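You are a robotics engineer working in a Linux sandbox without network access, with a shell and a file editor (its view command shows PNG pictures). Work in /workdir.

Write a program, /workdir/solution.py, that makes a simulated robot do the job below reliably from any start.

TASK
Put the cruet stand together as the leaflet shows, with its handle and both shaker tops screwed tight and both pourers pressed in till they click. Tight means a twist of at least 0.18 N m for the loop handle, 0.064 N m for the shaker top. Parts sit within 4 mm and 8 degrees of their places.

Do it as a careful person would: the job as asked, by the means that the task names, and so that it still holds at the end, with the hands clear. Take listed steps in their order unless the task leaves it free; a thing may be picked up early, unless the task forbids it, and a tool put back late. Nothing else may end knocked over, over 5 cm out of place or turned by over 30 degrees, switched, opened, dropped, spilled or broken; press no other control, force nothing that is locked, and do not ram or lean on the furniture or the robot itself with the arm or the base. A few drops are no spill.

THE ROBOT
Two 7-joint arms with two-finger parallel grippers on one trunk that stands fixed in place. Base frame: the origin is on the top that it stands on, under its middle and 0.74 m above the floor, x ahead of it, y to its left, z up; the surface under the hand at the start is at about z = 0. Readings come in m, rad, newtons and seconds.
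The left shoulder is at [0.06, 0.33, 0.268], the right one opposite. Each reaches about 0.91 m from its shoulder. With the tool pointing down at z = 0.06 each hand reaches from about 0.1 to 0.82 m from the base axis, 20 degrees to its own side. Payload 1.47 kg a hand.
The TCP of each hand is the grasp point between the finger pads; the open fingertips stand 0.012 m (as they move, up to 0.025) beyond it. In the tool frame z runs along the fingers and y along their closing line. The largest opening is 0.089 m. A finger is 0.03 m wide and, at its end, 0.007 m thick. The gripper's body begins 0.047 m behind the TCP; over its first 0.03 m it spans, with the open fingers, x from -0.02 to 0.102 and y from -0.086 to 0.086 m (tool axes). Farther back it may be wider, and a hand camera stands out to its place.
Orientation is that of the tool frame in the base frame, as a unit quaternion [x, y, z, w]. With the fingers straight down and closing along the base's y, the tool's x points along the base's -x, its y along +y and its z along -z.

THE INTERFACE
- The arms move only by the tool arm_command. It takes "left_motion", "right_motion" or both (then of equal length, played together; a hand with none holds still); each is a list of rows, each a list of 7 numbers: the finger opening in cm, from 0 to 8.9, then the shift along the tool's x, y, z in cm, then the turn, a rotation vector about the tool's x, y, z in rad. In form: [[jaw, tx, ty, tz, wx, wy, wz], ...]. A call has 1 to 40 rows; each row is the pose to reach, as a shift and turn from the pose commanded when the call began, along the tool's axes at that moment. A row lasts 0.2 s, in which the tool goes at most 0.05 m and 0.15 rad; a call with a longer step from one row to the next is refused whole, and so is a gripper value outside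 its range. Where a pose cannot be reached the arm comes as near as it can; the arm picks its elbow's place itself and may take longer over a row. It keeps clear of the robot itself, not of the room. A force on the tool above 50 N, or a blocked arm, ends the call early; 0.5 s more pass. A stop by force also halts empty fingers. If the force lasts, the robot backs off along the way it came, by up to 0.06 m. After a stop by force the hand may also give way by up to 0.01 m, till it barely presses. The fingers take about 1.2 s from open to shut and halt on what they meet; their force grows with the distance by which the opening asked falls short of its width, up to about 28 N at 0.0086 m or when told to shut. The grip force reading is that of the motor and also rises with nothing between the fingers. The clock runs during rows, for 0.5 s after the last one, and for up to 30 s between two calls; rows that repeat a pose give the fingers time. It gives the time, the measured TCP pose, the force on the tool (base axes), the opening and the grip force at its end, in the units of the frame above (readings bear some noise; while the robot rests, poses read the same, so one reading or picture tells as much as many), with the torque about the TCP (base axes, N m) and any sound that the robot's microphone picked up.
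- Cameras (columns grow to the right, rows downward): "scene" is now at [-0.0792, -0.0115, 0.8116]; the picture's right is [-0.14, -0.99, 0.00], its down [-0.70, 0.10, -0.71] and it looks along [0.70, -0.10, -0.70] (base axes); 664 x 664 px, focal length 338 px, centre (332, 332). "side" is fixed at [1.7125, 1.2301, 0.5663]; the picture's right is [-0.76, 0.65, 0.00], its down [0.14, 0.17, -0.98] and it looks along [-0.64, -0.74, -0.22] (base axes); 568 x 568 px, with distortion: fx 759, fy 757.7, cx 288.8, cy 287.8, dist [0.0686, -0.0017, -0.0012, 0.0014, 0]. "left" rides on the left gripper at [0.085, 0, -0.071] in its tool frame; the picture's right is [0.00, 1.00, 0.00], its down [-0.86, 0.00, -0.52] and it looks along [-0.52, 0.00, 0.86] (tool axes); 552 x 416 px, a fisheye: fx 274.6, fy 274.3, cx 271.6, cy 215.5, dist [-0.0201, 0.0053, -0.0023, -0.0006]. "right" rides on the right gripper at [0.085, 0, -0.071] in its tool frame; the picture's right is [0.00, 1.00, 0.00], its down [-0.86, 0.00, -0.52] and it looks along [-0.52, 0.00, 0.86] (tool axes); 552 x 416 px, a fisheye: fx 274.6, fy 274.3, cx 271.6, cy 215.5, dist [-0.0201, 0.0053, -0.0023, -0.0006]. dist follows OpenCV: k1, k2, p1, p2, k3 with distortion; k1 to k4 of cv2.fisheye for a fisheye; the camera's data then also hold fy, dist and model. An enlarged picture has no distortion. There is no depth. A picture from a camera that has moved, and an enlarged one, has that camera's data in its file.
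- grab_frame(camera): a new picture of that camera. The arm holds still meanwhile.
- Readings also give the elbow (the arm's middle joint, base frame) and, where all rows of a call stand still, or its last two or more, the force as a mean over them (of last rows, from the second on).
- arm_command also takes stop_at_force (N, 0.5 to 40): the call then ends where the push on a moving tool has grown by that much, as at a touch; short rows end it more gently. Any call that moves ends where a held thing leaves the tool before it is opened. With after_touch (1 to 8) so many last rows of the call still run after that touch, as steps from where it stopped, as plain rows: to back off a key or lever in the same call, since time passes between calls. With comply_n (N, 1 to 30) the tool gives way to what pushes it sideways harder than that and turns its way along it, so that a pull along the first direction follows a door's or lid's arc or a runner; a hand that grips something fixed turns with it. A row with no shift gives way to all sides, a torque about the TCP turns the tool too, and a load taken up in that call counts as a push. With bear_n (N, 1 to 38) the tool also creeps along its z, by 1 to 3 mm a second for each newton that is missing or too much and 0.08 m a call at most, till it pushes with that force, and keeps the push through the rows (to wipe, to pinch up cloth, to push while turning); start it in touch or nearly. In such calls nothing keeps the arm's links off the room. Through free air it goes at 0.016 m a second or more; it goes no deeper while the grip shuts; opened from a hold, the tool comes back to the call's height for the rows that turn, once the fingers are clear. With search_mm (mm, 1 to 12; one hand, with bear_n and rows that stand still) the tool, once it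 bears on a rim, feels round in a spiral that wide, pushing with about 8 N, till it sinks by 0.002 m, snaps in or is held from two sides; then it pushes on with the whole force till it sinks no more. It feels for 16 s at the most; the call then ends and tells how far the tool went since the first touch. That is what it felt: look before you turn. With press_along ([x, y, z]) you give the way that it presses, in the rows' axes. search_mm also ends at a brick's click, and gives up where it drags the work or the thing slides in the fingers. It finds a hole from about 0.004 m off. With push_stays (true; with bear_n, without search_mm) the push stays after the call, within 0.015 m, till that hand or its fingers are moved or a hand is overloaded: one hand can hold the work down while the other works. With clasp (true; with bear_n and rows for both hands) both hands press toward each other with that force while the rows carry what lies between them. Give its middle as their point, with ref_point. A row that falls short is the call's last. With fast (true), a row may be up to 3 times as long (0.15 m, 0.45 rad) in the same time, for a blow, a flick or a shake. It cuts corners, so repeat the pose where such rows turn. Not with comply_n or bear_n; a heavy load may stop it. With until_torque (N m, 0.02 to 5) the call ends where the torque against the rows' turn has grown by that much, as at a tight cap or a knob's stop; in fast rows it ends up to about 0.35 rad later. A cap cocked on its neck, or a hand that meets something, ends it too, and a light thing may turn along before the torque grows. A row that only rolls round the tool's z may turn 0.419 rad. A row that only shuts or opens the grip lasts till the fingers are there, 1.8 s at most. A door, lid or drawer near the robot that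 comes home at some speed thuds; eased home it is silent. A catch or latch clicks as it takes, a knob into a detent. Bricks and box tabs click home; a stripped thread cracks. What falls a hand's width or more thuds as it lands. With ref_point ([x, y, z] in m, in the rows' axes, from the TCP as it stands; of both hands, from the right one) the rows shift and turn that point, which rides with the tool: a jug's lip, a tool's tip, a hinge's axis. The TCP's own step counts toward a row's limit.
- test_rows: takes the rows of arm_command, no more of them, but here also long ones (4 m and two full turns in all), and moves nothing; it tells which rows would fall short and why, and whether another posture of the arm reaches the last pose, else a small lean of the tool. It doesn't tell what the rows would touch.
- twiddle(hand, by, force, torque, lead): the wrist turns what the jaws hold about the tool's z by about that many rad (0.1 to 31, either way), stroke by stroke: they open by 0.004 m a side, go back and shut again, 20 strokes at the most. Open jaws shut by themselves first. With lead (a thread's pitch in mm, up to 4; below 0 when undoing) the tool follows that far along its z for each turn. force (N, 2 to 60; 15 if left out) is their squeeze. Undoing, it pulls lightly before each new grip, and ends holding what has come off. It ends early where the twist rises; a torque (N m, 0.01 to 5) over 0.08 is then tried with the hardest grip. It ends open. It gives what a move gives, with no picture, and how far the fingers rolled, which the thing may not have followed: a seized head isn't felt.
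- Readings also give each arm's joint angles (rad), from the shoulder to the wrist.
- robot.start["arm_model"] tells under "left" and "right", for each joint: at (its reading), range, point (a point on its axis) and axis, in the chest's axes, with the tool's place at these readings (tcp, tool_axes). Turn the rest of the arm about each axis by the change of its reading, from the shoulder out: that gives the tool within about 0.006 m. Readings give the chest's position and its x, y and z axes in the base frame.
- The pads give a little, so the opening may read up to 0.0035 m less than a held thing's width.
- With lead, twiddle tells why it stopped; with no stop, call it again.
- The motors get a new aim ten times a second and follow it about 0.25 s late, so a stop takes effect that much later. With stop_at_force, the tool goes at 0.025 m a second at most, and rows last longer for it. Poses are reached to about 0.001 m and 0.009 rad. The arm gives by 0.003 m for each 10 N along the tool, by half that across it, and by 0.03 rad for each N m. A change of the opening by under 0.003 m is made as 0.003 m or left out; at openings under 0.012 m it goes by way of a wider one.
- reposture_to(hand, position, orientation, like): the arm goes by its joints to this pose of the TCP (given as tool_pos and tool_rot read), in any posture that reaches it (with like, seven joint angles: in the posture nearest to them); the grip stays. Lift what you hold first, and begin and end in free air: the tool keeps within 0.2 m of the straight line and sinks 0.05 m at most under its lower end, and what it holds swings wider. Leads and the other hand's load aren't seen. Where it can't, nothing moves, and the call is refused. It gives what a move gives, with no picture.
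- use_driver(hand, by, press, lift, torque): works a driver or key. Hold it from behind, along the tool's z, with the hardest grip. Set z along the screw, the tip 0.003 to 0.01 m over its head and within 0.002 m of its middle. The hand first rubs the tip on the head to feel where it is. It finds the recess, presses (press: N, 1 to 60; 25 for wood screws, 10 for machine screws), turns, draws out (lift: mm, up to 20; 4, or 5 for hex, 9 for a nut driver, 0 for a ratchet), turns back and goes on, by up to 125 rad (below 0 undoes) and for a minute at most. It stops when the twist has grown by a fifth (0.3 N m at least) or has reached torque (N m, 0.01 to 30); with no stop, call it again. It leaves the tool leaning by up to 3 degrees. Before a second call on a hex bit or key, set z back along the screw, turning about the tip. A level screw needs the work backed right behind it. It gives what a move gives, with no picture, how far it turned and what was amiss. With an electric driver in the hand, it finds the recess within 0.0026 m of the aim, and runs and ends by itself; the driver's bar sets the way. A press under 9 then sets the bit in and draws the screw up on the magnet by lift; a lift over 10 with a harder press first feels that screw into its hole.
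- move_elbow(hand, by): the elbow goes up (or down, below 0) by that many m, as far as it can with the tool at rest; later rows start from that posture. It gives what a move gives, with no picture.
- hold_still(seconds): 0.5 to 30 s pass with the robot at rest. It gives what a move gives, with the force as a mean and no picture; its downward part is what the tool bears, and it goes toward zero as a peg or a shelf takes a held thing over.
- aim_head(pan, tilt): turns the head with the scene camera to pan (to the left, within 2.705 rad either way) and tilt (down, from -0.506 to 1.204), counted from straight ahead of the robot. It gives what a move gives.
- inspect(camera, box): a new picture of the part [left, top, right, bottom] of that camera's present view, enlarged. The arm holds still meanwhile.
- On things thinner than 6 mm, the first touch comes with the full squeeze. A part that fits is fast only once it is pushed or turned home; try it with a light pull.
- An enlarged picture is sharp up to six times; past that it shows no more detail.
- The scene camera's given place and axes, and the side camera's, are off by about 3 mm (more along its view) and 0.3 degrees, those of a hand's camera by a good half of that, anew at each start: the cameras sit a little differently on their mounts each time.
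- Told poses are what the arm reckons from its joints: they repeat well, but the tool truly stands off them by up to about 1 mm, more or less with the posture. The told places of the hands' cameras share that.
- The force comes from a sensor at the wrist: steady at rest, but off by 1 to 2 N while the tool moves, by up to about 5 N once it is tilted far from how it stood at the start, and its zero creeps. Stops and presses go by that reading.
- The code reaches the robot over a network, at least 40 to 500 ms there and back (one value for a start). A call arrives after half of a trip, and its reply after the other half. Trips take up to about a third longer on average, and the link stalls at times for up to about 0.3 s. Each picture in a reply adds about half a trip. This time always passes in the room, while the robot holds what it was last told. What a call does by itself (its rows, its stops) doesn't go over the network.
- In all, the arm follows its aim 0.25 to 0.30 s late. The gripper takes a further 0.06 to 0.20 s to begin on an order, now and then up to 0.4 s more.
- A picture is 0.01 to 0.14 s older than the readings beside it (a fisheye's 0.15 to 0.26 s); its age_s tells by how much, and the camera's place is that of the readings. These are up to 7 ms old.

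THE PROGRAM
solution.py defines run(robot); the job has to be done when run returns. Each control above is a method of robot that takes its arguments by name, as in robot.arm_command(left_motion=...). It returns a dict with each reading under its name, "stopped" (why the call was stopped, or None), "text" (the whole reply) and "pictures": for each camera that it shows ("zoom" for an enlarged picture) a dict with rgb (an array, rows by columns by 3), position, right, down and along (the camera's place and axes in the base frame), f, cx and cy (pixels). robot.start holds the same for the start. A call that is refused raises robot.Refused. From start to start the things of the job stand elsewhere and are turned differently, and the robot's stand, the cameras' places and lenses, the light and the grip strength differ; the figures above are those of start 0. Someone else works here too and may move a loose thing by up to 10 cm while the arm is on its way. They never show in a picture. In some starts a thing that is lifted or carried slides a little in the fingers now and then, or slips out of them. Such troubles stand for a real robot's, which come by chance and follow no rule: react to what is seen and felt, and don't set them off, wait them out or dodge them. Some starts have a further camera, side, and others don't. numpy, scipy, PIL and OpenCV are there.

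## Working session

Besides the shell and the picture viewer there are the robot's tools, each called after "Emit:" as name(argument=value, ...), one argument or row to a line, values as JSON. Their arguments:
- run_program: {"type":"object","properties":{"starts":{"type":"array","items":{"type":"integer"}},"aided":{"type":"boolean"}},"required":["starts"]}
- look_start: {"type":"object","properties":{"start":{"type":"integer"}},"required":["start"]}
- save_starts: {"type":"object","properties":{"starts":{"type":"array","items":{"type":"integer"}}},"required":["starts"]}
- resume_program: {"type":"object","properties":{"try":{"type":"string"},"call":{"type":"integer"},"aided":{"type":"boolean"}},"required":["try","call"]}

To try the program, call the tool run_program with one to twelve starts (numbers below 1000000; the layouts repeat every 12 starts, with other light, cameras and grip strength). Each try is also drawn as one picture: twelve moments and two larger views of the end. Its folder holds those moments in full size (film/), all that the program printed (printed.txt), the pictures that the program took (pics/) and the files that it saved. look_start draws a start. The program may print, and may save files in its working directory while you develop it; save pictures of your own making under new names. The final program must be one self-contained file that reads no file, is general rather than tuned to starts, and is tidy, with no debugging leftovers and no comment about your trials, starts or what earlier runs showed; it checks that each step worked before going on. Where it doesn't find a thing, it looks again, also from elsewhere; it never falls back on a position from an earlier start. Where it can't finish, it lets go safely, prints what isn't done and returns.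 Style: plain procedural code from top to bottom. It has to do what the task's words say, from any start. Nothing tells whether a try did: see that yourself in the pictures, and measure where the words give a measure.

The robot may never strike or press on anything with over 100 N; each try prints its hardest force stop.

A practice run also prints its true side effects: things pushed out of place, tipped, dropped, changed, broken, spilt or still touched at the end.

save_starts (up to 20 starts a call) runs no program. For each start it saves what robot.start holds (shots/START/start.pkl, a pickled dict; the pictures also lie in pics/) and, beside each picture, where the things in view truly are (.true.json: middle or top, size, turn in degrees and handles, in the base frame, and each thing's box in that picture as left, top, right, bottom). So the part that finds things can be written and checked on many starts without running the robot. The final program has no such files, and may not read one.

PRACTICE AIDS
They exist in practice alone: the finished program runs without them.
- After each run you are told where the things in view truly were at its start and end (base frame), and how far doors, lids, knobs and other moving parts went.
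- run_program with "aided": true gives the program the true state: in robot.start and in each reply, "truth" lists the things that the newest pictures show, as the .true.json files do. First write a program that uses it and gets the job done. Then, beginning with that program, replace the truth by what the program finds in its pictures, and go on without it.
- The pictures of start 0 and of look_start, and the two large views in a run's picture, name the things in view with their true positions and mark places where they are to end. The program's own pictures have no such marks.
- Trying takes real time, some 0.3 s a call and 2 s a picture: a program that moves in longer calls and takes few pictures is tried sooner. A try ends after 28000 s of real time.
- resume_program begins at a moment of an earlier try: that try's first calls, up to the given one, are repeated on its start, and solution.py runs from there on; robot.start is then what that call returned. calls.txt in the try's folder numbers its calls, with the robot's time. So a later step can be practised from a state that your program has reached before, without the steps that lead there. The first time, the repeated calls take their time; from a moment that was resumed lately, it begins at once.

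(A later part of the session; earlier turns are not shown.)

```bash
cd /workdir; cat dev/p/6_task.py
```

```text
# ---------------------------------------------------------------- taking and setting down

# Grips on a thing that stands: its width, the fingers' opening, the height of the TCP over its foot,
# and the pitches of the hand in the order of preference.
GRIP = {
    'dish': (9.5, 40, 75, [0]), 'carrier': (18, 40, 68, [0]), 'handle': (8, 40, 76, [0]),
    'holder': (28, 40, 63.7, [30, -30, 20, -20]), 'shaker': (32, 44, 63.7, [30, -30, 20, -20]),
    'top': (32, 44, 29.7, [30, -30]), 'cruet': (21, 34, 123, [0]), 'pourer': (24, 34, 32, [-45]),
}
# Grips on a thing that lies, from which a quarter turn stands it up: width, opening, the TCP's place along it, pitch.
TIP = {'pourer': (24, 34, 32, 45), 'top': (32, 44, 26, 60), 'shaker': (32, 44, 45, 60), 'holder': (28, 40, 45, 60),
       'cruet': (42, 54, 66, 60), 'handle': (16, 60, 38, 60)}
# Grips on a thing that lies, from straight above: width, opening, places along it, and the pads' depth under its axis.
LIFTS = {
    'pourer': [(24, 32, (18, 11, 25, 5, 31), 3), (23.5, 32, (18, 11, 25), -3), (6, 14, (43, 48), 3), (14, 20, (-4, -8), 2.5)],
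    'top': [(32, 42, (7, 0, 14), 5)], 'shaker': [(32, 42, (28, 18, 38), 5)], 'holder': [(28, 38, (28, 18, 38), 5)],
    'cruet': [(42, 52, (40, 28, 52), 5)], 'handle': [(16, 26, (32, 22), 4)],
}
SLIDE = 16  # how far a carried thing may have slid down in the fingers
AROUND = np.arange(0, 360, 10.0)
DABS = 0.55 * np.sqrt(np.arange(32))[:, None] * heading(137.5 * np.arange(32))  # a spiral of places round a hole


def nearer_hand(name):
    return min(HANDS, key=lambda hand: np.linalg.norm(things[name][:2] - shoulder(hand)[:2]))


def sizes(name):
    """The width at which the thing is held as it rests now, and the opening for that."""
    return (TIP if things[name][4] > 45 else GRIP)[shape(name)][:2]


def grips(hand, name, pose, pitch):
    """The hand's poses that hold the thing, were it at this pose. If it does not stand, they can tip it up."""
    kind = shape(name)
    if pose[4] < 45:
        yaws = {'carrier': pose[3] + AROUND[::9], 'handle': pose[3] + AROUND[9::18]}.get(kind, AROUND)
        height, aside = pose[2] + GRIP[kind][2], -17.2 * (kind == 'pourer')
    else:
        aside, pitch = TIP[kind][2:]
        height = floor(middle(name, pose)) + heading(pitch) @ [24.5, 15, 0] + 1.3
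        yaws, aside = ([pose[3]], aside) if pose[4] < 135 else (AROUND, 13.7)
    return within_wrist(hand, [[*(pose[:2] + aside * heading(yaw)[:2]), height, yaw, pitch] for yaw in yaws])


def best(hand, poses, opening, points):
    """The pose with the most room, and that room. Among roomy poses the wrist's middle is preferred."""
    gaps = merit(hand, poses, opening, points)
    i = np.argmax(np.minimum(gaps, 12) - np.abs(poses[:, 3] - middle_yaw(hand, poses)) / 100 - np.arange(len(poses)) / 1000)
    return poses[i], gaps[i]


def grasp(hand, name, options, fit=None):
    """Looks at the thing twice from close by, and shuts the fingers on it at the best of options(pose)."""
    size, opening = fit or sizes(name)
    use(hand)
    grip, gap = best(hand, options(things[name]), opening, obstacles(name))
    if gap < 0.5:
        doubt(name)
        raise RuntimeError(f'there is no room to take the {name}')
    # A part in its seat is found by what it sits on, unless the camera looks straight down on it.
    shown = SEATS[name][0] if seated(name) and grip[4] < 15 else name
    # A standing loop shows its yaw only when it is seen face on.
    aside = np.copysign(90, middle_yaw(hand, grip) - grip[3]) * (shown == 'handle' and things[name][4] < 45)
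    state['jaw'][hand] = state['opening'] = opening
    travel(hand, grip + [0, 0, 60, aside, 0])
    for turned, height in ((aside, 55), (0, 35)):
        look(hand, shown)
        poses = options(things[name])
        grip = poses[np.argmin(np.linalg.norm(poses - grip, axis=1))]
        glide(hand, [grip + [0, 0, 55, turned, 0], grip + [0, 0, height, turned, 0]])
    state['rest'] = reading(hand, 'ft_force'), reading(hand, 'ft_torque')
    move(hand, grip, step=6, stop_at_force=6)
    if actual(hand)[2] > grip[2] + 2 or not -4 < set_jaws(hand, 0) - size < 2.5:
        state['failed'].append(grip)
        doubt(name)
        raise RuntimeError(f'the fingers did not get hold of the {name}')


def hold(hand, name):
    """Notes how the hand holds the thing, which the fingers have set in their middle."""
    pose, grip = things[name], state['pose'][hand]
    tcp, tool = measured(hand)
    state['held'][hand] = dict(name=name, origin=grip, foot=(pose[:3] - tcp) @ tool * [1, 0, 1],
                               axes=tool.T @ turn(grip[3] if is_round(name, pose[4]) else pose[3], pose[4]))
    state['loose'] = None


def carried(hand, pose):
    """The pose of what the hand holds, were the hand at this pose."""
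    held, tool = state['held'][hand], tool_axes(pose)
    axes = tool @ held['axes']
    yaw = np.degrees(np.arctan2(-axes[0, 1], axes[1, 1]))
    tilt = np.degrees(np.arctan2(axes[:, 2] @ heading(yaw), axes[2, 2]))
    return np.array([*(pose[:3] + tool @ held['foot']), yaw + 180 * (tilt < -45), abs(tilt)])


def check_hold(hand):
    """Looks at what the hand holds, for how far it has slid down and how far aside the camera takes it to be."""
    held = state['held'][hand]
    name, pose = held['name'], carried(hand, actual(hand))
    tcp, tool = measured(hand)
    pose[:3] = tcp + tool @ held['foot']
    view = photo(hand, middle(name, pose), 110 if name == 'carrier' else 55)
    model = in_sight(view, edges(name), pose, fingers(hand))
    moves = [[*tool[:, 1], 0, 0]]
    if name != 'handle':  # its loop is seen edge on, which does not show its height
        moves.append([0, 0, 1, 0, 0])
        poses = pose + grid([0], [0], np.arange(-SLIDE, 2), [0], [0])
        pose = poses[np.argmax(match([view], model, poses, 0.8))]
    pose, rate = climb(lambda poses, step: match([view], model, poses, step), pose, moves, 0.8)
    if rate > 0.25:
        held['foot'] = (pose[:3] - tcp) @ tool
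    return view, pose, rate


def carrying_to(hand, place, yaw, pitch):
    """The hand's pose, at this yaw and pitch, that brings the foot of what it holds to the place."""
    foot = tool_axes([0, 0, 0, yaw, pitch]) @ state['held'][hand]['foot']
    return np.array([*(np.asarray(place)[:3] - foot), yaw, pitch])


def lower(hand, goal, clear, force=5):
    """Goes down to the goal, feeling its way for the last clear mm. Returns how far over the goal it is stopped."""
    glide(hand, raised(goal, clear))
    move(hand, raised(goal, -3), step=force / 2, stop_at_force=force)
    return actual(hand)[2] - goal[2]


def release(hand):
    state['held'][hand] = None
    set_jaws(hand, state['opening'])
    glide(hand, raised(actual(hand), 60), step=15)


def let_go(hand):
    """After a mishap: puts back what the hand still holds, opens it and lifts it clear."""
    held = state['held'][hand]
    if held and width(hand) > 1:
        if not held.get('returned'):
            held['returned'] = True
            travel(hand, raised(held['origin'], 25))
        move(hand, [*state['pose'][hand][:2], held['origin'][2] - 3, *state['pose'][hand][3:]], step=3, stop_at_force=5)
    state['held'][hand] = None
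    if state['jaw'][hand] == 0:
        set_jaws(hand, state['opening'])
    if state['pose'][hand][2] < 220:
        move(hand, raised(actual(hand), 60), step=5, stop_at_force=8)


# ---------------------------------------------------------------- things that lie

def put_down(hand, pitch):
    """Sets what the hand holds down in the open, with the hand at this pitch, and so that it can be taken again."""
    name = state['held'][hand]['name']
    points = obstacles(name)
    homes = np.array([things[n] for n in things if shape(n) in ('tray', 'dish')])
    spots = grid(homes[:, 0].mean() + np.arange(-90, 91, 15), np.arange(homes[:, 1].min() - 120, homes[:, 1].max() + 121, 15))
    far = np.linalg.norm(spots - [500, 0.75 * shoulder(hand)[1]], axis=1)
    spot = spots[np.argmax(np.minimum(cKDTree(points[:, :2]).query(spots)[0], 70) - far / 30)]
    body = np.vstack([load(hand), hand_skin(hand_boxes(width(hand))[:1], 8)])
    plans = []
    for goal in within_wrist(hand, [[*spot, 0, yaw, pitch] for yaw in AROUND[::2]]):
        goal[:2] += spot - middle(name, carried(hand, goal))[:2]
        goal[2] = floor(spot) - (body @ tool_axes(goal)[2]).min()
        pose = carried(hand, goal)
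        height, pose[4] = min(RESTS[shape(name)], key=lambda rest: abs(rest[1] - pose[4]))
        pose[2] = floor(spot) + height
        gap = merit(hand, goal, state['opening'], points)[0]
        if pose[4] > 45:
            gap = min(gap, merit(hand, grips(hand, name, pose, 0), TIP[shape(name)][1], points)[0])
        plans.append((min(gap, 15) - abs(goal[3] - state['pose'][hand][3]) / 100, goal, pose))
    _, goal, pose = max(plans, key=lambda plan: plan[0])
    travel(hand, raised(goal, 30))
    lower(hand, goal, SLIDE)
    things[name] = pose
    release(hand)
    look(hand, name)


def lay_out(hand, name):
    """Moves a thing that lies in a tight place into the open."""
    def options(pose, places, depth):
        return within_wrist(hand, [[*(placed(np.array([0, 0, along]), pose) + [0, 0, 24.3 - depth]), pose[3] + flip, 0]
                                   for along in places for flip in (0, 180)])
    lifts = LIFTS[shape(name)]
    # A grip over the axis stays above the rims, wherever they are, and so needs less room.
    gaps = [best(hand, options(things[name], places, depth), opening, obstacles(name))[1] - min(depth, 0)
            for _, opening, places, depth in lifts]
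    size, opening, *where = lifts[np.argmax(np.minimum(gaps, 4))]
    grasp(hand, name, lambda pose: options(pose, *where), (size, opening))
    hold(hand, name)
    put_down(hand, 0)


def make_ready(hand, name):
    """Stands a fallen part up. A pourer is only laid so that it can be tipped up on its way."""
    for _ in range(2):
        pose, points = things[name], obstacles(name)
        if 45 < pose[4] < 135:
            if leans(name, pose) or best(hand, grips(hand, name, pose, 0), sizes(name)[1], points)[1] < 3:
                lay_out(hand, name)
        if pose[4] < 45 or shape(name) == 'pourer':
            return
        grasp(hand, name, lambda pose: grips(hand, name, pose, 0))
        hold(hand, name)
        put_down(hand, state['pose'][hand][4] - 90)


# ---------------------------------------------------------------- the stand as a whole

def turn_stand(hand, by):
    """Lifts the stand just off the table by its handle, and turns it."""
    def options(pose):
        poses = grips(hand, 'handle', pose, 0)
        return poses[[np.argmin(np.abs(poses[:, 3] + by / 2 - middle_yaw(hand, pose)))]]
    grasp(hand, 'handle', options)
    start = state['pose'][hand]
    move(hand, raised(start, 9), step=3)
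    stopped = move(hand, start + [0, 0, 9, by, 0], swing=6, until_torque=0.15)
    end = np.array([*start[:3], state['pose'][hand][3], 0])
    move(hand, raised(end, -3), step=2, stop_at_force=16)
    note('dish', things['dish'] + end - start)
    release(hand)
    look(hand, 'dish')
    if stopped:
        raise RuntimeError('the stand did not turn freely')


def present(hand, rate, enough):
    """Turns the stand, if need be, till rate() finds enough room for the work at hand."""
    rates, kept = [], dict(things)
    for by in sorted(range(-160, 181, 20), key=abs):
        note('dish', things['dish'] + [0, 0, 0, by, 0])
        rates.append((min(rate(), enough), -abs(by), by))
        things.update(kept)
        if rates[-1][0] >= enough or 'handle' not in fitted:
            break
    by = max(rates)[2]
    parts = int(np.ceil(abs(by) / 120))
    for _ in range(parts):
        turn_stand(hand, by / parts)


def plan_setting(hand, name):
    """The hand's pose that sets the part in its seat, at a pitch at which it can be taken too, and the room."""
    _, opening, _, pitches = GRIP[shape(name)]
    points = obstacles(name, SEATS[name][0])
    plans = []
    for pitch in pitches:
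        goal, gap = best(hand, grips(hand, name, seat_pose(name), pitch), opening, points[points[:, 2] > 40])
        if gap > 0:
            gap = min(gap, best(hand, grips(hand, name, things[name], pitch), sizes(name)[1], obstacles(name))[1] + 3)
        plans.append((min(gap, 6), -len(plans), goal))
        if gap >= 6:
            break
    gap, _, goal = max(plans)
    return goal, gap


def feel_for_seat(hand, goal, sunk, force):
    """Dabs round a rim with what the hand holds, till it sinks to less than sunk mm over the goal."""
    for aside in DABS:
        pose = actual(hand)
        if pose[2] - goal[2] < sunk:
            break
        dab = goal + [*aside, 0, 0]
        glide(hand, [raised(pose, 3), [*dab[:2], pose[2] + 3, *dab[3:]]], step=2)
        move(hand, raised(dab, -3), step=force / 2, stop_at_force=force)


def deliver(hand, name, yaw, pitch):
    """Carries the part over its seat, looks at the part and the seat once more, and lowers it into that seat."""
    base, _, entry = SEATS[name]
    hold(hand, name)
    lookout = carrying_to(hand, raised(seat_pose(name), entry + 24), yaw, pitch)
    if base != 'dish':
        lookout[:3] += 35 * heading(yaw) if pitch > 0 else [0, 0, 55]
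        lookout = best(hand, lookout + grid([0], [0], [0, 25, 50, 75], [0], [0]), width(hand), obstacles(name))[0]
    travel(hand, lookout)
    check_hold(hand)
    look(hand, base)
    goal = carrying_to(hand, seat_pose(name), yaw, pitch)
    if base != 'dish' and pitch > 0:
        travel(hand, raised(goal, entry + SLIDE))
    sunk, force = min(entry * 0.55, SLIDE), 5 if base == 'dish' else 3
    lower(hand, goal, entry + SLIDE, force)
    feel_for_seat(hand, goal, sunk, force)
    # A threaded part that sinks no deeper anywhere has slid in the fingers, and its thread has caught.
    if actual(hand)[2] - goal[2] > (SLIDE if shape(name) in ('handle', 'top') else sunk):
        raise RuntimeError(f'the {name} does not go into its seat')
    if actual(hand)[2] - goal[2] > 1.5:
        move(hand, [*actual(hand)[:2], *raised(goal, -3)[2:]], step=2, stop_at_force=5)
    things[name] = pose = np.array([*seat_pose(name)[:3], carried(hand, goal)[3], 0])
    state.update(loose=name, turned=0.0, sunk=0.0)
    release(hand)
    look(hand, name)
    if not seated(name):
        doubt(name)
        raise RuntimeError(f'the {name} is not in its seat')
    if name == 'handle':  # the stud centres it better than a picture shows
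        things[name] = pose


def insert(name):
    """Sets a part loosely in its seat, unless it is there already."""
    if not seated(name):
        hand = nearer_hand(name)
        make_ready(hand, name)
        present(hand, lambda: plan_setting(hand, name)[1], 5)
        goal, gap = plan_setting(hand, name)
        if gap < 0.5:
            raise RuntimeError(f'there is no room to set the {name}')
        grasp(hand, name, lambda pose: grips(hand, name, pose, goal[4]))
        deliver(hand, name, *goal[3:])


def hand_at_stand():
    """The hand that has worked last."""
    return min(HANDS, key=lambda hand: np.linalg.norm(state['pose'][hand][:2] - things['dish'][:2]))


# ---------------------------------------------------------------- the steps

def square_up(hand):
    """Takes the dish's square post anew till the opening shows that the pads lie on its faces."""
    way = 1
    for _ in range(6):
        before = width(hand)
        off = np.degrees(np.arcsin(np.clip((before / 8.1) ** 2 - 1, 0, 1))) / 2
        if off < 3:
            return
        set_jaws(hand, 24)
        glide(hand, state['pose'][hand] + [0, 0, 0, way * off, 0])
        if set_jaws(hand, 0) > before + 0.2:
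            way = -way
    raise RuntimeError('the fingers do not lie square on the post')


def place_dish():
    """Sets the dish where both hands can work on it, with its post at a known yaw."""
    hand = nearer_hand('dish')
    points = obstacles('dish')
    spots = grid(np.arange(470, 561, 10), np.arange(-200, 201, 10), [0])
    free = cKDTree(points[points[:, 2] < 30, :2]).query(spots[:, :2])[0]
    spot = spots[np.argmin(np.linalg.norm(spots - [500, 10, 0], axis=1) + 10 * np.maximum(0, 112 - free))]
    grasp(hand, 'dish', lambda pose: grips(hand, 'dish', pose, 0)[::9])
    square_up(hand)
    hold(hand, 'dish')
    goal = carrying_to(hand, spot, state['pose'][hand][3] + wrap(10 - state['pose'][hand][3], 90), 0)
    travel(hand, raised(goal, 24))
    if lower(hand, goal, SLIDE) > SLIDE - 2:
        raise RuntimeError('the dish does not come down on the table')
    things['dish'] = np.array([*spot, 190, 0])
    release(hand)
    look(hand, 'dish')
    state['site'] = things['dish'][:2].copy()


def fit_carrier():
    if not seated('carrier'):
        # The post's yaw holds only as long as nothing has moved or touched the dish.
        if np.linalg.norm(things['dish'][:2] - state.pop('site', np.inf)) > 8:
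            place_dish()
            del state['site']
        hand = nearer_hand('carrier')

        def options(pose):
            poses = grips(hand, 'carrier', pose, 0)
            return poses[np.abs(poses[:, 3] + wrap(things['dish'][3] - pose[3]) - middle_yaw(hand, things['dish'])) < 140]
        grasp(hand, 'carrier', options)
        deliver(hand, 'carrier', state['pose'][hand][3] + wrap(things['dish'][3] - things['carrier'][3]), 0)
    things['dish'][3] = things['carrier'][3]
    fitted.append('carrier')


def tighten_handle(hand, force):
    """Turns the handle on in small steps and returns the twist. A loop that is nearly in line is brought into line."""
    push(hand, [0, 0, force], state['rest'][0])
    most = 0
    for _ in range(12):
        send(hand, state['pose'][hand] - [0, 0, 0, 3, 0])
        twist = (reading(hand, 'ft_torque') - state['rest'][1])[2]
        most = max(most, twist)
        if most > 0.28 and not (twist == most < 0.5 and 4 < wrap(state['pose'][hand][3] - things['dish'][3], 180) < 20):
            break
    return most


def fit_handle():
    insert('handle')
    hand = hand_at_stand()
    grasp(hand, 'handle', lambda pose: grips(hand, 'handle', pose, 0))
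    goal, last = state['pose'][hand].copy(), middle_yaw(hand, things['dish']) - 90
    force = twist = 0
    for _ in range(16):
        move(hand, [*goal[:2], goal[2] - 2, *state['pose'][hand][3:]])
        goal[2:4] = goal[2] - (state['pose'][hand][3] - last) / 360, last
        stopped = move(hand, raised(goal, -2), until_torque=0.1)
        if stopped:
            force = min(force + 5, 20)
            twist = tighten_handle(hand, force)
        things['handle'][2:4] = max(74, goal[2] - GRIP['handle'][2]), actual(hand)[3] + 90
        if twist > 0.25:
            break
        if not stopped:
            move(hand, goal)
            set_jaws(hand, 68)
            glide(hand, goal + [0, 0, 0, 180, 0], swing=23)
            set_jaws(hand, 0)
    else:
        raise RuntimeError('the handle does not come tight')
    yaw = things['handle'][3]
    set_jaws(hand, 14)
    release(hand)
    look(hand, 'dish')
    things['handle'][2:4] = 74, yaw
    fitted.append('handle')


def fill_ring(name):
    insert(name)
    fitted.append(name)


def stroke_range(hand, name):
    """The widest run of poses, counter-clockwise, through which the hand can turn a top on its shaker."""
    runs = [[]]
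    for pitch in GRIP['top'][3]:
        poses = grips(hand, name, raised(seat_pose(name), -4), pitch)
        poses = poses[np.argsort(poses[:, 3])]
        runs.append([])
        for pose, gap in zip(poses, merit(hand, poses, 40, obstacles(name, SEATS[name][0]), lift=14)):
            runs[-1].append(pose) if gap > 2.5 else runs.append([])
    return np.array(max(runs, key=len))


def fit_top(name):
    """Screws a top down. The push keeps the shaker from turning along till the twist is about twice what is asked."""
    insert(name)
    hand = hand_at_stand()
    present(hand, lambda: len(stroke_range(hand, name)), 9)
    run = stroke_range(hand, name)
    if len(run) < 4:
        raise RuntimeError(f'there is no room to turn the {name}')
    grasp(hand, name, lambda pose: np.array([[*pose[:2], pose[2] + GRIP['top'][2], *grip[3:]] for grip in run]))
    entry, first, last = state['pose'][hand], run[-1, 3], run[0, 3]
    tight, limit = False, state['turned'] + 1400
    while not tight and state['turned'] < limit:
        start, press = state['pose'][hand], 8 if state['turned'] < 1000 else 12
        move(hand, raised(start, -press))
        height = actual(hand)[2]
        stopped = move(hand, [*start[:2], start[2] - press, last, start[4]], until_torque=0.09)
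        stroke = start[3] - actual(hand)[3]
        state['turned'] += max(stroke, 10)
        state['sunk'] += height - actual(hand)[2]
        tight = stopped and state['sunk'] > 3 and state['turned'] > (600 if stroke < 50 else 900)
        if not stopped:
            move(hand, raised(state['pose'][hand], press))
        things[name][2] = seat_pose(name)[2] - min(6, state['turned'] / 130)
        set_jaws(hand, 40)
        glide(hand, [*entry[:2], things[name][2] + GRIP['top'][2] + 2, first, entry[4]])
        set_jaws(hand, 0)
    goal = state['pose'][hand]
    push(hand, [0, 0, 13], state['rest'][0])
    move(hand, [*state['pose'][hand][:3], min(entry[3], first - 30), entry[4]], swing=4)
    move(hand, raised(actual(hand), -1))
    set_jaws(hand, 40)
    glide(hand, [*goal[:3], *entry[3:]])
    release(hand)
    look(hand, name)
    if not tight:
        raise RuntimeError(f'the {name} does not come tight')
    fitted.append(name)


def fit_pourer(name):
    """Sets a pourer in its cruet's neck, and presses on its collar, with the spout between the fingers, till it clicks."""
    state['snapped'] = False
    insert(name)
    hand, cruet = hand_at_stand(), SEATS[name][0]

    def plan():
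        poses = within_wrist(hand, [[*raised(things[name], 50)[:3], yaw, 0] for yaw in AROUND])
        return best(hand, poses, 12, obstacles(name, cruet))
    present(hand, lambda: plan()[1], 5)
    goal, gap = plan()
    if gap < 0.5:
        raise RuntimeError(f'there is no room to press the {name}')
    use(hand)
    state['jaw'][hand] = 12
    travel(hand, raised(goal, 55))
    look(hand, name)
    goal[:2] = things[name][:2]
    rest = reading(hand, 'ft_force')
    if abs(lower(hand, raised(goal, -4), 45) - 4) > 4:
        doubt(name)
        raise RuntimeError(f'the fingers did not come down on the collar of the {name}')
    for force in (10, 17, 24, 31, 38):
        if not state['snapped']:
            push(hand, [0, 0, force], rest)
    move(hand, raised(actual(hand), 10))
    glide(hand, raised(goal, 55))
    look(hand, name)
    if not state['snapped']:
        raise RuntimeError(f'the {name} did not click')
    fitted.append(name)
```

```bash
cd /workdir; cat dev/p/7_run.py dev/p/8_dev.py dev/p/9_resume.py; cat dev/dv.py; cat dev/brief.sh; ls runs | tail -20; ls runs/034_start3 runs/034_start10; du -sh runs; df -h /workdir
```

```text
STEPS = [
    ('setting out the dish', place_dish), *[('checking the cameras', calibrate, hand) for hand in HANDS],
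    ('fitting the carrier', fit_carrier), ('screwing on the handle', fit_handle),
    *[(f'setting in the {name}', fill_ring, name) for name in ('holder', 'pepper', 'salt')],
    *[(f'screwing on {name}', fit_top, name) for name in ('top 1', 'top 2')],
    *[(f'setting in the {name}', fill_ring, name) for name in ('oil', 'vinegar')],
    *[(f'pressing in {name}', fit_pourer, name) for name in ('pourer 1', 'pourer 2')],
]


def attempt(step, *args):
    """Runs a step and tells whether it worked. After a mishap the hands let go, and everything is looked for afresh."""
    state['failed'].clear()
    for mishaps in range(6):
        try:
            if mishaps or not things:
                for hand in HANDS:
                    let_go(hand)
                survey()
            step(*args)
            return True
        except (RuntimeError, state['robot'].Refused) as mishap:
            print(f'Mishap: {mishap}.')
    return False


def run(robot):
    begin(robot)
    left = list(STEPS)
    while left and attempt(*left[0][1:]):
        del left[0]
    for hand in HANDS * 2:
        try:
            let_go(hand)
            park(hand)
        except (RuntimeError, robot.Refused) as mishap:
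            print(f'Mishap: {mishap}.')
    print(f'Not done: {"; ".join(step[0] for step in left)}.' if left else 'The cruet stand is together.')


# ---- development logger
import sys, re, pickle, time, traceback
NAMES={'cruet stand dish':'dish','ring carrier':'carrier','oil cruet':'oil','vinegar cruet':'vinegar','salt shaker':'salt','pepper shaker':'pepper','toothpick holder':'holder','loop handle':'handle','pourer':'pourer','shaker top':'top'}
DEV=dict(n=0,calls=0,truth=[],pic=None,views=[])
def LOG(*a):
    with open('log.txt','a') as f: print(*a,file=f)
def R1(p): return np.round(np.array(p,float),1).tolist()
def true_poses(truth):
    out=[]
    for t in truth:
        n=NAMES.get(t['name'])
        if not n: continue
        c=np.array(t['centre'])*1000; L=t['size'][2]*1000
        p=np.array([*(c-turn(t['yaw'],t['tilt'])@[0,0,L/2]),t['yaw'],t['tilt']])
        if t['tilt']<10: p=np.array([c[0],c[1],t['foot_top_z'][0]*1000,t['yaw'],t['tilt']])
        if n=='handle' and t['tilt']<10: p[3]+=90
        if n=='carrier': p[:3]+=turn(t['yaw'],0)@[0,8.55,0]
        out.append((n,p,c))
    return out
def versus(name,pose,truth):
    k=name.split()[0]; lying=pose[4]>45; half={'pourer':27,'top':9,'salt':30.5,'pepper':30.5,'holder':34,'handle':48,'oil':55,'vinegar':55}.get(k,0)
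    c=pose[:3]+turn(pose[3],pose[4])[:,2]*half*lying
    cand=[((c-(cc if lying else p[:3])),p) for n,p,cc in true_poses(truth) if n==k]
    if not cand: return ''
    d,p=min(cand,key=lambda a:np.linalg.norm(a[0])); return f'ERR {R1(d)} true yaw {p[3]:.0f} tilt {p[4]:.0f}'
def pack(pic): return {k:(cv2.imencode('.png',v)[1] if k=='rgb' else v) for k,v in pic.items()}
def stash(tag,**more):
    DEV['n']+=1
    pickle.dump(dict(things={k:v.copy() for k,v in things.items()},fitted=list(fitted),state={k:v for k,v in state.items() if k not in('robot','reply')},
        reply={k:v for k,v in state['reply'].items() if k!='pictures'},calls=DEV['calls'],**more),open(f'{tag}{DEV["n"]:03d}.pkl','wb'))
    return DEV['n']
_call=call
def call(control,**args):
    r=_call(control,**args); DEV['calls']+=1
    if control=='inspect':
        DEV['truth']=r.get('truth',[]); DEV['pic']=r['pictures']['zoom']; DEV['views']=DEV['views'][-23:]+[dict(pic=DEV['pic'],truth=DEV['truth'],hand=args['camera'])]
    if control in('arm_command','reposture_to'):
        h=args.get('hand') or ('left' if 'left_motion' in args else 'right')
        extra=[l for l in r['text'].split('\n') if not re.match(r'(time|left|right|chest|head|truth)',l)]
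        extra=[re.sub(r'; the commanded pose.*','',e).replace('the force on the tool changed by as much as was asked','TOUCH').replace('the torque grew by the amount asked','TORQUE') for e in extra]
        f=sys._getframe(1); names=[]
        while f and len(names)<3:
            if f.f_code.co_name not in('send','move','glide'): names.append(f.f_code.co_name)
            f=f.f_back
        p=actual(h); p[3]=wrap(p[3])
        LOG(f"#{DEV['calls']} {r['time']:.0f} {'<'.join(names[:2])} {h[0]} {R1(p)} F{r[h+'_ft_force']} T{r[h+'_ft_torque'][2]} w{r[h+'_gripper_width']*1000:.1f}",*([R1(r[h+'_joint angles'])] if names[0] in('travel','straighten') else []),*[e[:400] for e in extra])
    return r
_locate=locate
def locate(view,name,pose,cover):
    pose,rate=_locate(view,name,pose,cover)
    n=stash('k',pic=pack(DEV['pic']),name=name,truth=DEV['truth'],eye=view['eye'],axes=view['axes'],found=(pose,rate),cover=cover.astype(np.float16))
    LOG(f'   LOOK k{n:03d} {name} {R1(pose)} rate {rate:.2f} moved {np.linalg.norm(pose[:2]-things[name][:2]):.1f}',versus(name,pose,DEV['truth']))
    return pose,rate
_check_hold=check_hold
def check_hold(hand):
    held=state['held'][hand]; before=held['foot'].copy(); view,pose,rate=_check_hold(hand); name=held['name']; tcp,tool=measured(hand)
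    n=stash('k',pic=pack(DEV['pic']),name=name,truth=DEV['truth'],eye=view['eye'],axes=view['axes'],found=(pose,rate),cover=fingers(hand).astype(np.float16))
    LOG(f'   INHAND k{n:03d} {name} shift',R1((pose[:3]-tcp-tool@before)@turn(actual(hand)[3],0)),f'rate {rate:.2f}',versus(name,pose,DEV['truth']))
_photo=photo
def photo(hand,place,size):
    view=_photo(hand,place,size); DEV['views'][-1].update(eye=view['eye'],axes=view['axes']); return view
_identify=identify
def identify(views):
    t=time.process_time(); n=stash('s',views=[dict(v,pic=pack(v['pic'])) for v in DEV['views']]); missing=_identify(views)
    truth=[t_ for v in DEV['views'] for t_ in v['truth']]
    LOG(f'   SURVEY s{n:03d} missing {missing} {time.process_time()-t:.0f} s')
    for k,p in things.items(): LOG('      ',k,R1(p),versus(k,p,truth))
    return missing
_search=search
def search(views,name):
    pose,rate=_search(views,name); LOG(f'      search {name} {rate:.2f}'); return pose,rate
_best=best
def best(hand,poses,opening,points):
    p,g=_best(hand,poses,opening,points)
    if sys._getframe(1).f_code.co_name=='grasp': LOG('   GRASP',hand,R1(p),'gap',round(g,1),'opening',opening)
    return p,g
_lower=lower
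def lower(hand,goal,clear,force=5):
    s=_lower(hand,goal,clear,force); LOG('   LOWER short',round(s,1),'aside',R1((actual(hand)-goal)[:3]@turn(goal[3],0))[:2]); return s
_feel=feel_for_seat
def feel_for_seat(hand,goal,sunk,force):
    c=DEV['calls']; _feel(hand,goal,sunk,force)
    if DEV['calls']>c: LOG('   FEEL calls',DEV['calls']-c,R1((actual(hand)-goal)[:3]@turn(goal[3],0)))
_attempt=attempt
def attempt(step,*args):
    n=stash('a'); LOG(f'== STEP {step.__name__} {args} a{n:03d} after call {DEV["calls"]}'); ok=_attempt(step,*args)
    if step.__name__=='calibrate': LOG('   CAL',R1(state['lens'][args[0]]['eye']))
    return ok
_print=print
def print(*a,**k):
    _print(*a,**k)
    if 'file' not in k: LOG('!!',*a)


import base64,zlib
SAVED=pickle.loads(zlib.decompress(base64.b64decode(b'eJzNnHt8E1Xax1OgLTelCrIusJoFXBGxplcKws4oYNACQrmsgtCENiUpoYltCrRcGhRFNErVeFnkxUFAFhVRYLmJzIDiBV3fgrKLKBIWWGRRqeuF1UV5Z+bMOSfPMzll9a+Xjx/T/nJy5jfP8z3POXMynWibx68pdZj/5sX7xDIi/kDVtJq48XNm0OetCPoi8VjXqtoZ4brs0rJQtS97Rm0wEvBWV3vr4rGOpdW+slBVTaS6tiwSfyweSzdbxmOZVeWkyWPxYse98SFpU+OL4iXxPsVpxen3xv2ZsfTySF3YZ3ykVUVRfPH95N3WsbRB8VGjRt16Xv9n/q/YEYlPXTykj+kwMV02X53jNYf1L8/897VKf4/rzfWz0A/tzIn7M/ztjMP7OyQfvDPtLmMB6e7F+ay7XLO3cjlFd7kX6u5SqzvNxz6eZvwvWgG7a1MeqPG30Jm8bOKG/JIG+Y6Vv6+OzxnHvL3s6ezq1d2jgc4yy/Q4B3zVLfQXaVdet2Vsg/zQwdz7Jsyk/V0up+yvdSgQbKGvmxpGe5f0WCCvLa89OCe3hPU12fXw4kOFPuRtZqDKN83bkrcnH+4Xq5/SIL9+T8drl+d6WH+DPp1wWe+0KSgPYV843OKp5s+e+OjEEXPlz/d9mN5h4x2su193Lhheu3ooykONNxhpobOsRGOX5z5tkPvN6lG8/K5BrLNu4eGnX9o+GZ5r25pQ2XRf5MLQtZ1LXFwestxkMVcpO7wgdndH/7sOM/zeqvKg7+eCFy2Ru3QuvGTv0pvgCadHQuEWz/ZfzfcFnv+sQd65Ty8O2wZrGZtqdi+5eoTsv0hqvP3ABNneW0unqqzIePjjxXNlZfL8W7dsvUMr/mrrC2cLRsh7avrOLohUIlD8oWB5i6D8FAgu6ZeYK/9j35qFJ8fewnJbtLi2VderR6LchkO11b7qFs/29fvOdLpn1Dx54qC/zpf/WC0Hbzkaq/lNNvHVNkhetfEy6LClE/727RW7ShY1yLf/dfCN//PcNHnTqvCb2y6+nnQUszp0TjA7rI1lVAQiEV95fHK8j/86/xR/jf8m/y1+nz/oz/ff4Iul10S8EZ9Z1dNnhMp9QfPHNkFfRcT8qZU31UDIJFaKeg8rv31P9++kyWseeWLvxx+pym3Hb9lfcFrNWPD4kAeDaXJwdv3qfkM+VEs7nhj6avtvpHZvnP4h/dXWGslFMDAjEKlJ0X2r4sz79APcPyTceP81jwwNtdWsV/nIZbvOT8h1aFffs/L4gTqHjN8/sXFQpy/ff169vmpl2o5h7Wzv+473+zyw6Ae1dE7FLdFDbW3vW9UkFKhKaSyzuPV95pn/qf/iGz0nskbJOyKPXd5meUSeVqH/2xmWRfrQMUZshshnfpq9fuIrc2RDrtgblTteecnYnvvGyQ2r7u/4Qm49SV7RAllyrB25rPcsefbX4xZ9snC6vPSP+r9LokJ97Y7fHN10qF7+vovj2K/jPvn99/R/XerJCbXxzva1fDq4LpB/zWrBv4v2Hao6I3XPu/L8+XNvSfSdG3/Yteb1xAapvq52xytbDqpvX7VhZW7wCzU4Zf3FXZ9MSBfnPTNiz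rpT0pYOB9asO7Vf7dx1+4QHXj2p1h09cuJ42jFp8lOX37H7Xx9IH131w7Fdaccl96Kzg2Z//5m07dE2XU8VDpSmfJYYqhWPV9tkdqpbWyFLw8oGnf3x/BmJzESRsnCKs2lNoLz83YWl/zx5uF5uKMhs+49Gn2xOtVvDVigioVCqaaw1DcXwx89s7//T+TNq8R3Hbt08opu0aN2sP2eNGC9NciytvvS33aSzXXttP69b6fDmv1Zl+GS17uF7gjePGK8G2l07/0yZrLabblpVyfBLrw5M85tDyd8oHkf5/s+eSUz9StpZ6dt9/bdH1AdmXlYyv+Rj9Zv+K7LS3Glywf6Suht2v6MeH3XK8+OVZ6Uu0puf/HkoGUf+J/+/DSD/8pZQe2fmzme6nRkpD30wePI/KyIaHSEi/bHYsnsHf3GZduWz+37zRvlczSQ+EJX3D3x+qfN5Wb7k1Jb1rf9cTwqzc4Hc3bD272p58NWvheauCxC9991CfepfH1yxLDpT7t73ze+fHlemmbgUzSdnsvoXDBrpQK+ZCzeO/lztXXvzV0eaDrNB80L/jOkPPvSe+uK26zZ0ueJj9dpry8p2/+pzadneXUuzJx1Xf6pYtWndJyelnbcOHn9qyjvSZ2/3XtX9mZNSj80PPPhI4QlpR9fLvxjdWlOXfZf17nfeE2rHK29f/+z7J6XUPvggNs/kRfGAoRHoYUUg31jqfhwhEdjY0ljp8W3NPGOs3Lnhzi+vWTuWOaG/W+//Vw5ra41pp8q8wvA/bMw9rX11qRYl1HbHZ7/7eJ8+cWbtUjIv6fwP9dnSTwatLyvRRInjtr/Z85f50Uy35Gk76ehn006rrwa8u6vuTag0gfHvMkqf0of8o+82DFfnjVSlHt7bev9zgkTblZLPkWqUVhF3y3ddY1C5NJZR5quKVKdy3Yq4zjLx/T4sk0NVWlWpJlAv+lBWrFUg6TrI3yXVVVBWn1bEvJJGXs2I+rcbsTwmDmG9sqf695+Pk4dkZ5ZUfvuNNG3Tk/FepWP+ixDGD9244mjhRGn5/QfkDVNPq8+s7Nr+VCyhbp6+a45RqD9bNGfp/jGl0vKGmdcVtWslnVv71f6RU0dLxmA9qbebMWHeS5unkhD6m1kA/V/9vMj5/526/XlRSHTIwqEaH4FMvMYyp+cJDWT6/p2HFKMnpsmJLU//7YEzk+Wnx15d+dCUbcT+9guswz3ziGeHdTUp15LfoxXkd0e2tVZr7Q3MEDljKevykvuo7qzD31aGB/f1aJfpv9bHp5FotJCwr3sPn9JfOyKdazr6p71vn1bjW689t/oPJdLChxqWvK3/3jV/zvBB2hG1376Bhdl9Jqh/eDc3a86EO6Wruq5I9NyRp24fpLxxzprW9C5TnDN1eM2dS3Z/q5/z6TFbr7j3/DxN///pMUNrL+gwf8l01/JTX0rKl/mPdvpclj5c99TaQw80SbWhl996pMPNUvPLp36vT7zqjn+a76sbOwWv/kh/vy5I3rc+bznUo1npnUWiWdzTv724p556vy9YTqRR/u2jjMWxNxA0F8exjPJQ7VR90Tc5ri+NhedmpuusdV2ViFh57SmTY3pj6cGQQZf/hlhGpLa6Su/aTaucPshrq6Yn/Z5eFgxFUlzuj1zYyorJTZ5BVmOntTJ0mNeISvi1bjLQPQLdOS+1HhXoCaRH65Nf7XpCoMtzUuuKQCfnJT96bS+oewS6Njd1P+R87e3Z+fZF/gXt5fkC/wLd0ZBa9yA9Qf3Xpdad9al10h/3mcDx7wt1Fn+kKwLdiv9Vw1xQ9wh0Fn/UjxV/W/sojXMe8i9oz+KP/Qt0Fn+kk/jb46YJ8pIVTa3LAj2MdBJ3/bh1qXWSd+6H6k6UR6pbeWfxoXqC8pAHdfIa7XJxPtQVgU7y7lnwTSHyL9BJ3u39kLzb25O8e748NAD5F7QneU/hX6A7aH5RHKy82+KmIU6ozvKOdFmgk7zb86ggHhTqsy617kE8KJAT5l8BnPDzVQAnPJ4K4ITHXwGc6H4GQl0R6Na8c3jlYORfoLP6gPqx5iNb+yitAzLyL2jP6gP2L9AJJ/Y4EE7scSOccN4UwIldlykPKC8WJ7Y8KogfqjchfhzWnjDmh+qszvSFOqszeVB3Ih6obvEzadcgqCdo/ZGhTvjxVGxGuiLQyWti2TU3If8CnfBj74fwY29v1ZkPlg1B/gXtCT8p/At0B60nSLfmd8Yn80/rzECoszqDdMKPPS9hxBXzibiiehPiivlfYB3X4sdD+5mdWneguuQBvPHjegBvfBx5IG+MKw/gTZu09Uaos3ltCNTZvDYU+Rfo1nkXLxiG/At0Nq+hfghv9vZROn/djPwL2rN5DfsX6Fa9Yjx7AG+cZw/gjXPrAbzZdYs3W17Ci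EMP5I1x6IG82XggvNn5cSEONQGHGuCQ1zcNcsj8aIDDKPOvAQ75+NUAh5w3DXIo33Mz1C0Od/vcyL9Atzj8/uBw5F+gWxza+rE4tLUnHEavH3Er8i9ob3Fo9y/QHXR+RHEgHHLONcAh51kDHNrjTDjkdUCDHDI+NcChx5bfJsSnBjlkfGqAQ84nOy/EpxV3G59Ux3xSnfDJ1wlUZ9d9A6Fu1Uk2TqlO+OTxpDrhk+eL6mxddyvyL9Ct6741rhHIv0Bn6zrUj3XdZ2sfpeu3kci/oD1b12H/Ap3wyfln/gmfjH/mn7S3xc3ik4135gdxS/Uw4pb5RNxSvQlxy/xTDvOgzuok5grxGRXwGRXwGRXwGRXwGRXwGRXwGRXwGQV8aiyPUcCndsVlo5B/wuH4+29D/gU64dPej8WnrT15TeyZNxr5F7QnfNr7VwS6g64PRyL/ZD3J+I8CPhVbfAif2szvcDwRt1HAJ+c2Cvjk3EYhn4zbKOCTr+uigE9eV6OAz6T9NEtvRNwmBNwmBNwmBNwmBNwmBNwmBNwmBNwmBNwmBNwmALf6cUcj/6R+poXHIP+C9tb1sq19lF7XlCD/gvbsegf1rwh0wi0fFwnILRsXCcCtzs8IqBNuE71HFSM/iOcE5JbxnADccp4TgFu+rktAblm9TUBu+T4krquIN8wtiaOdW6pjbqmOuaU65pbqmFuqY26pjrmlOuaW+UfcMv+IQ+afrEsHTy1B/gU64VY72H0s8k+4rTmA9ISgvbVetfVPuHU430Q+Cbfawo7YP1kPfLAana+1HliWOxLqhFtHhVqM/JD9H7beoDrh1h5/he4XoXw1oesy5p/yhngg3Nr5wdxSHXOrCLhVBNwqgNukfS3ALb/OUgC3Sft4gFt+PasAbvn1hQK45XFWALd8PlUAt7xeKYBbXicVwC3nUIHcrn9rHPJPuG2XNR75J+1zy1E/1jph0tYxyD/RGZ8K4JbXTwVwy+unArjV69stULfq7ZZpw5EfwpstzoRbfh2nAG55vVUAt/b84nqrAG7t/GBuFQG3JC52bqmO96mojvepqI73qahuff/C9/EsnXCbtH9o6db3PyxuVLe+B2DXHcy/qfP1HvOP1rHMP1onMP9kfcvqJPOPuGX+yXqgagLSCbfRJ58vQf5JvdV+Go38k/yw+sn8Iz6Zf1KH2fzO/JP1A5vfqW5x2y4Lx5Nwy/d1LZ1wa8+Lguoq1fH6lvlH61uq4/UtOy+0vqU65tYD+LTreN/eA/jkdd4D+WTzggfwmbS/B/hM2lcEfPJ5ygP45NcdHsAnXyd4AJ98neABfPL52gP41OM2Fvmn+/ZIt74fPNc8Bvk3OdTzgo5r7V+xedwD+OR10gP45Bx6IJ98/xnwmbRfDfjk9dAD+OT1xAP4tOcR7w94AJ9J+66ATzs/eH9AE3CoCTjUBBxqAg41AYeagENNwKEm4FADHPL5UQMc8vlUAxzy9aEGOHScvasE+Td1Z9ExpBMOnd7+Y5B/kzdnl1/dhvyTOsnWjRrgkM/LGuCQ1z0NcJi0Lwo4TNoXhXWS74sCDnl90wCH9vza9lEhh3wfFdZJvo8q4NBaT9s4pDrmkOr4e0yqEw75+pPqUbT+pDr+XonqhENeB6huXR+x+Yv5J+tGNt8x/4hP5h/xyfyT+ZqtD5l/dF3P/KN9Kuaf7Iuy9TDzT+ohWz8z/2g/n/lH3zcx/+h7T6pnId6YH8QP1fH34Mwnur+C6k0CHX+vRHX8vZIs4I3q+L4LquP7LqjuRPdXUB1/by4D3vj4lSFvjEMZ8MY5lAFvnEMZ8MY5lAFvSde5gDe+rpMBb3ydKQPe+LpUBrzxdawMeOPrXhnwxtfJMuCNr99kwBufN2XImy3+MuJKhrzZ8ovvz5Exb5gfxFUY1yuka6iOhQE/fFyEIT9sHIUBP5yrMOCHcxWG/DCuwoAfzlUY8MPXRWHAD19HhQE/fN0VBvzwdWAY8MPXjWHAD5/fw4Afvh4IA374+iEM+OHrjTDkh61PwoAfPt+FAT/2fOH7+hRB3hWQ96T7eWDe+f0/cJ7i18Uw7/w6GuSd86CAvHMeFJB3vq5QQN6T9gdg3WDrFgXkna9zFJB3vi5SQN553VBA3nndUEDeed1QQN6T9iUEdUOBeef3iQnqhgLybs8LrhvMJ+KhCY93pLPx3gvq+H7OJpB3zkMTyDtf5zSBvPN5uQnknc/jTSDvfN5vAnnn64QmkHe+rmgCeefrkCZB3ptA3u394PVJE8i73SdenzSBvNvjgNcnTTDvtjiz8d4X+UR5d1h/yY/v06Y6vk+b6gmUd6pb45rvP1g62+ccDHXbfXSWju9rorqG7jNh/tH378w/yjvzL2iP6znzL9Ad6Pt35h/VeeYf1Xmq2+6jo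35Qnac6zi/zifLrAnm06/h+exfIIz+uC+aR+XSBPPLzcoE88ji4QB553Fwgjzy/LpBHPr5cII/29vi+IBfIo113oP0TF8gjX4e4QB75OHWBPPJx6gJ55OPUJcijS5BHjyCPHkEePSCPSfstII+8DntAHpP2f0Aek/aRYB75vhzMI79vEOQx6T5DmEdbe9t9hjCPNt2B97tAHpP2u+B45PcNwjzy+z9hHvn9gSCPSfcHCvLYKMhjI8gj76cR5pEdtxHkkftsBHnk59UI8sjHaSPIo1130uv3m5B/us85BPkXtMf3JzeCPNp1BxpfjSCP9vNi3x8NgHoWGneNII98vDSCPCbtK+LxhXT8d0kayEvSvhPMC9/XAnlJ2ocEebHrbD0zGOpRel0jI/+C9vjvDjSQF7vuQHHWYF74vhysk7Y4ZKFxpIG8JO2/CfLSLMhLM8gL76cZ5oUdtxnkhftsBnnh82AzyItdd9L6Vgh1a7ywuDWDvNjb478bagZ5sesOFOdmkBf7+bLryr5Qz0LxbwZ5Sbpf9G5Ln5NaV1D8qe6gPPeFukegawKdXb+7oB6l38vkQT0haI//Lo/5F+iOhtQ6Wyeg82VxRvHJQvEcTY87J7XO4oZ0j0DXBDr73qoX1K11MjsvqicE7fHfkzL/At3RkFr3ID0KfNr1qEBPcJ08kKumyhsO+8rji2OZobCvKlA1LV7cM9am2leT6vk/9M+hzT/J/+M7KnndRl8lwZ96W5+a08X8m3WJvK5SHdY/+ofb6dW+cLCOPGmuJhIyfY2KtYn4Zkfitw9r7XBEAjN8A50DcoqyXe2NJxWVGg91KQ2HagY6J7myC1w5Bf2c17myc3IHFPZz6q9FRQWTkxpWhyJmw6JC0q7AlWs0c7lyzBerqfFfqLpMP9Akoy/zLfR+JFR9V63P7Mtl9mT0YL5YbaZVB4znkpXOCpRH/AOND+fl58G3rGPoRyB6pfHsIae3alrQR04nv9A8icL+pskCV1E/Z052blGheaS83Dzz18JccuD+9ER9wamhWebnc/PzjQ/muooGGK/5hQMmtzcfSgOjlt/fRbrM7z+gwGiYl+/qD1rSsA0YkByunDzrF9o2KW40LEUkHUktkiJndZBrxZY0SRW4HPQei5zLegOFTj9kbg45dF4+iY8BRq5+RHLI/AIjdjmuPNKmKJ8enQfPlWOlNC/Xin9hrpVcp3m4Gqc3GAzNcnqdxt/7O71TQ7URZ8Tvcxohu7rGWe8MVeg95WXnmBbysvNyCie3L/Pr48qphz4QCYSqiFeLICusuYX9B9B2xtOb9DaTciwASaT6WfHNwQJVJ09u7/d5y51hb1U/ZyQQjAxkn8jV0xXXR5Q+juJuOfayOfxiF4GxZDwxzC0lOt6yfUqB5Fa1J1596q2/3+2W3na+8fTqY+N8yc11NEjz0y91qT/qfsmtJrKmjtz/1fNuabTxuvYce+wB/RzFxPycus0sHEtZq6TmF8PRZrZnzdSFxuG6zGE/+GKX2kde3C2tWLKnzYKQA71LHLgl6/CxS2xDkJzWYf0U/nNyhls6sSCj9+Hru+txuXFx/+I3/+SWvnkssqNy/g9u9cMX2+b87lSdrugvsz/8ya1uJI+g9MWShiTp739vKJ/Y48W2bmnva4MKL8lPd0uftrnc6Eg/XTg2SftPr7htZulBPayfvmxG3y0deD+zNLTfCduzNJzZOfPtTQNu59GXtJV/az84vIop7IMgDzyup6yE0Mz4Yp3Q4CVHYv3GrUTwxHVOMZSNTNQ+/NsnSl7Db1upoB+PXWof0wSVd08GHxzy+AK3euDY2LPvf/Qrt/o6ibNbTqPQrdE96cbc0lerzUZu9SBJky/WIWmIk1NYuP62ixaOTNMz2HxwaFPntW7p6LltvZ5dNtsXy/55A93sT27Xs+mE58bFbq39omtb6cNHDzUc72azKAt1t8K/n+4x5Dq3tO+qm9s/N8Kl88LHvdHWdNmMBgYPNEicrR1829bOp7uDVQKCIH2tY77mzHJfLD1SXasnUH/XfEJglVevHbGssupaX8RZE/FWlTvNp5eyRyCR8mGMidkH3OqmH7/ePGzFu27pORoU8swjs9Ubh6/v9szOWUk/bKatWtd5Z8XdmsdJqGhjOix2xNpXhEIGieHSemSYfrRWt1n5TJr+oY7V+nLGSR+HWrlC18zDHqHFaqNuba92j1taZRWRypW0zS5jvHdT3JJKh9Qr/mp9EC7zVa7W2zBnlc/pvxU7KtfQD8626oK0wSgdwQeT/LQLBYJOM3BJZo5alUXdQIf4elIkksysptWH/bCjz7e7l9x5jWVGvl27gJnXNlx38YQ2v04yc5H1KFabIZY67Z5Lq558aPQvMjTK8bMNdTAevuqs8Xung2Qlx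py+94qtJW51+VbzJ7f0rBVYbkeh1Y79wCwTOxOiF7DzilG6f/wmOT7k0bJ2Q59YrKrG/Dj3i0d+kaFhP99Qll5wIv5woGy603qYKfd0+BEDzj1uda1VvlMQvYzOU+wHSLTs8/xsojsEQ6Gw03qMbAqE2OhXbQit7WqM11vdUiMN0VarVFsDrFQQIsuFW9pjjN1LQ0l2MshTVJOHup4qffzqjXU6+3z7OjtckpOn6PmxH14gswd1MiwZ5onciYc6t9Bs0cknetfff9xLr/ZG0zGf/yIn7p/vpD0BWJ+uwi1C/DKZ0FuE+FG9Htx25IYLjaoXKWB2YFK7sY/xX+DmTkHJacHNRWQWo08154beM3LVc58OsLW6ofNBkqFDxjv625IxPWRNHeWWmowS2Oc7Fp7UhviMRdtzQ53MdQdxZTxiPHme0MvB15tvdqtHjJMun6ivX2xD3OrQLX1oPAX2vb+w1Rm1NDZ1xrgl2j6p7JjrJoEnWv3fNJ+bV+GWojam7Z4Y9y1SxD3R9txTZqU+bwUD5ckV0Cg0e3fpGTOSMfIDt/oXsnZPsrKOzDn6UoEsut3S4+QELmBFpct29T1jBZpxla/WVxtLL9MXhjXxkR1b1Wb/H+bbV0c=')))
def begin(robot):
    things.clear(); things.update(SAVED['things']); fitted[:]=SAVED['fitted']; state.update(SAVED['state']); state.update(robot=robot,reply=SAVED['reply']); DEV['calls']=SAVED['calls']
    patch_state()
def patch_state(): pass
while not (STEPS[0][1].__name__=='fit_pourer' and tuple(STEPS[0][2:])==('pourer 1',)): del STEPS[0]
import os
os.environ.setdefault('PARTS','1_head 2_arm 3_move 4_see 5_find 6_task')
exec(open('/workdir/dev/vis.py').read())
src=open('/workdir/dev/p/8_dev.py').read()
exec(src[src.index('def R1'):src.index('def pack')])
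def unpack(pic):
    pic=dict(pic); pic['rgb']=cv2.imdecode(pic['rgb'],1); return pic
def restore(path):
    k=pickle.load(open(glob.glob(path)[0],'rb')); things.clear(); things.update(k['things']); fitted[:]=k['fitted']; state.clear(); state.update(k['state']); state['reply']=k['reply']; return k
def sviews(k):
    V=[prepare(unpack(v['pic'])) for v in k['views']]
    for v,s in zip(V,k['views']):
        v.update({a:s[a] for a in('eye','axes') if a in s})
    return V,[t for v in k['views'] for t in v['truth']]
def kview(k):
    v=prepare(unpack(k['pic'])); v.update({a:k[a] for a in('eye','axes') if a in k}); return v
def bestviews(V,p,n=2):
    ok=[v for v in V if all(20<a<v['rgb'].shape[0]-20 for a in project(v,np.array(p[:3],float)))]
    return sorted(ok,key=lambda v:np.linalg.norm(v['eye']-p[:3]))[:n]
def show(run,ns,size=330,cols=3,margin=1.9):
    ims=[]
    for n in ns:
        k=restore(f'/workdir/runs/{run}/k{n:03d}.pkl'); v=kview(k); p,r=k['found']
        m=in_sight(v,edges(k['name']),p,k['cover'].astype(float))
        ims.append(label(draw(v,[(m,p)],size,margin=margin,gain=1.1),f"k{n} {k['name']} {r:.2f}"))
    sheet(ims,cols)
#!/bin/bash
# usage: brief.sh RUN [pattern]
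grep -v '^#' /workdir/runs/$1/log.txt | grep -v '^       [a-z]' | sed -e 's/\.0\b//g' -e 's/, /,/g' -e 's/ true yaw/ y/' -e 's/ tilt 0$//' -e 's/^ *//' -e 's/ opening [0-9]*//' | cut -c1-150
028_start23
029_start0
029_start3
029_start4
029_start7
030_start4
031_start4
032_start0
032_start4
032_start7
033_start0
034_start1
034_start10
034_start11
034_start2
034_start3
034_start5
034_start6
034_start8
034_start9
runs/034_start10:
a001.pkl
calls.txt
film
film.png
log.txt
pics
printed.txt
s002.pkl
solution.py

runs/034_start3:
a001.pkl
calls.txt
film
film.png
log.txt
pics
printed.txt
s002.pkl
solution.py
3.3G	runs
Filesystem      Size  Used Avail Use% Mounted on
/dev/vda        252G  4.7G   77G   6% /
```

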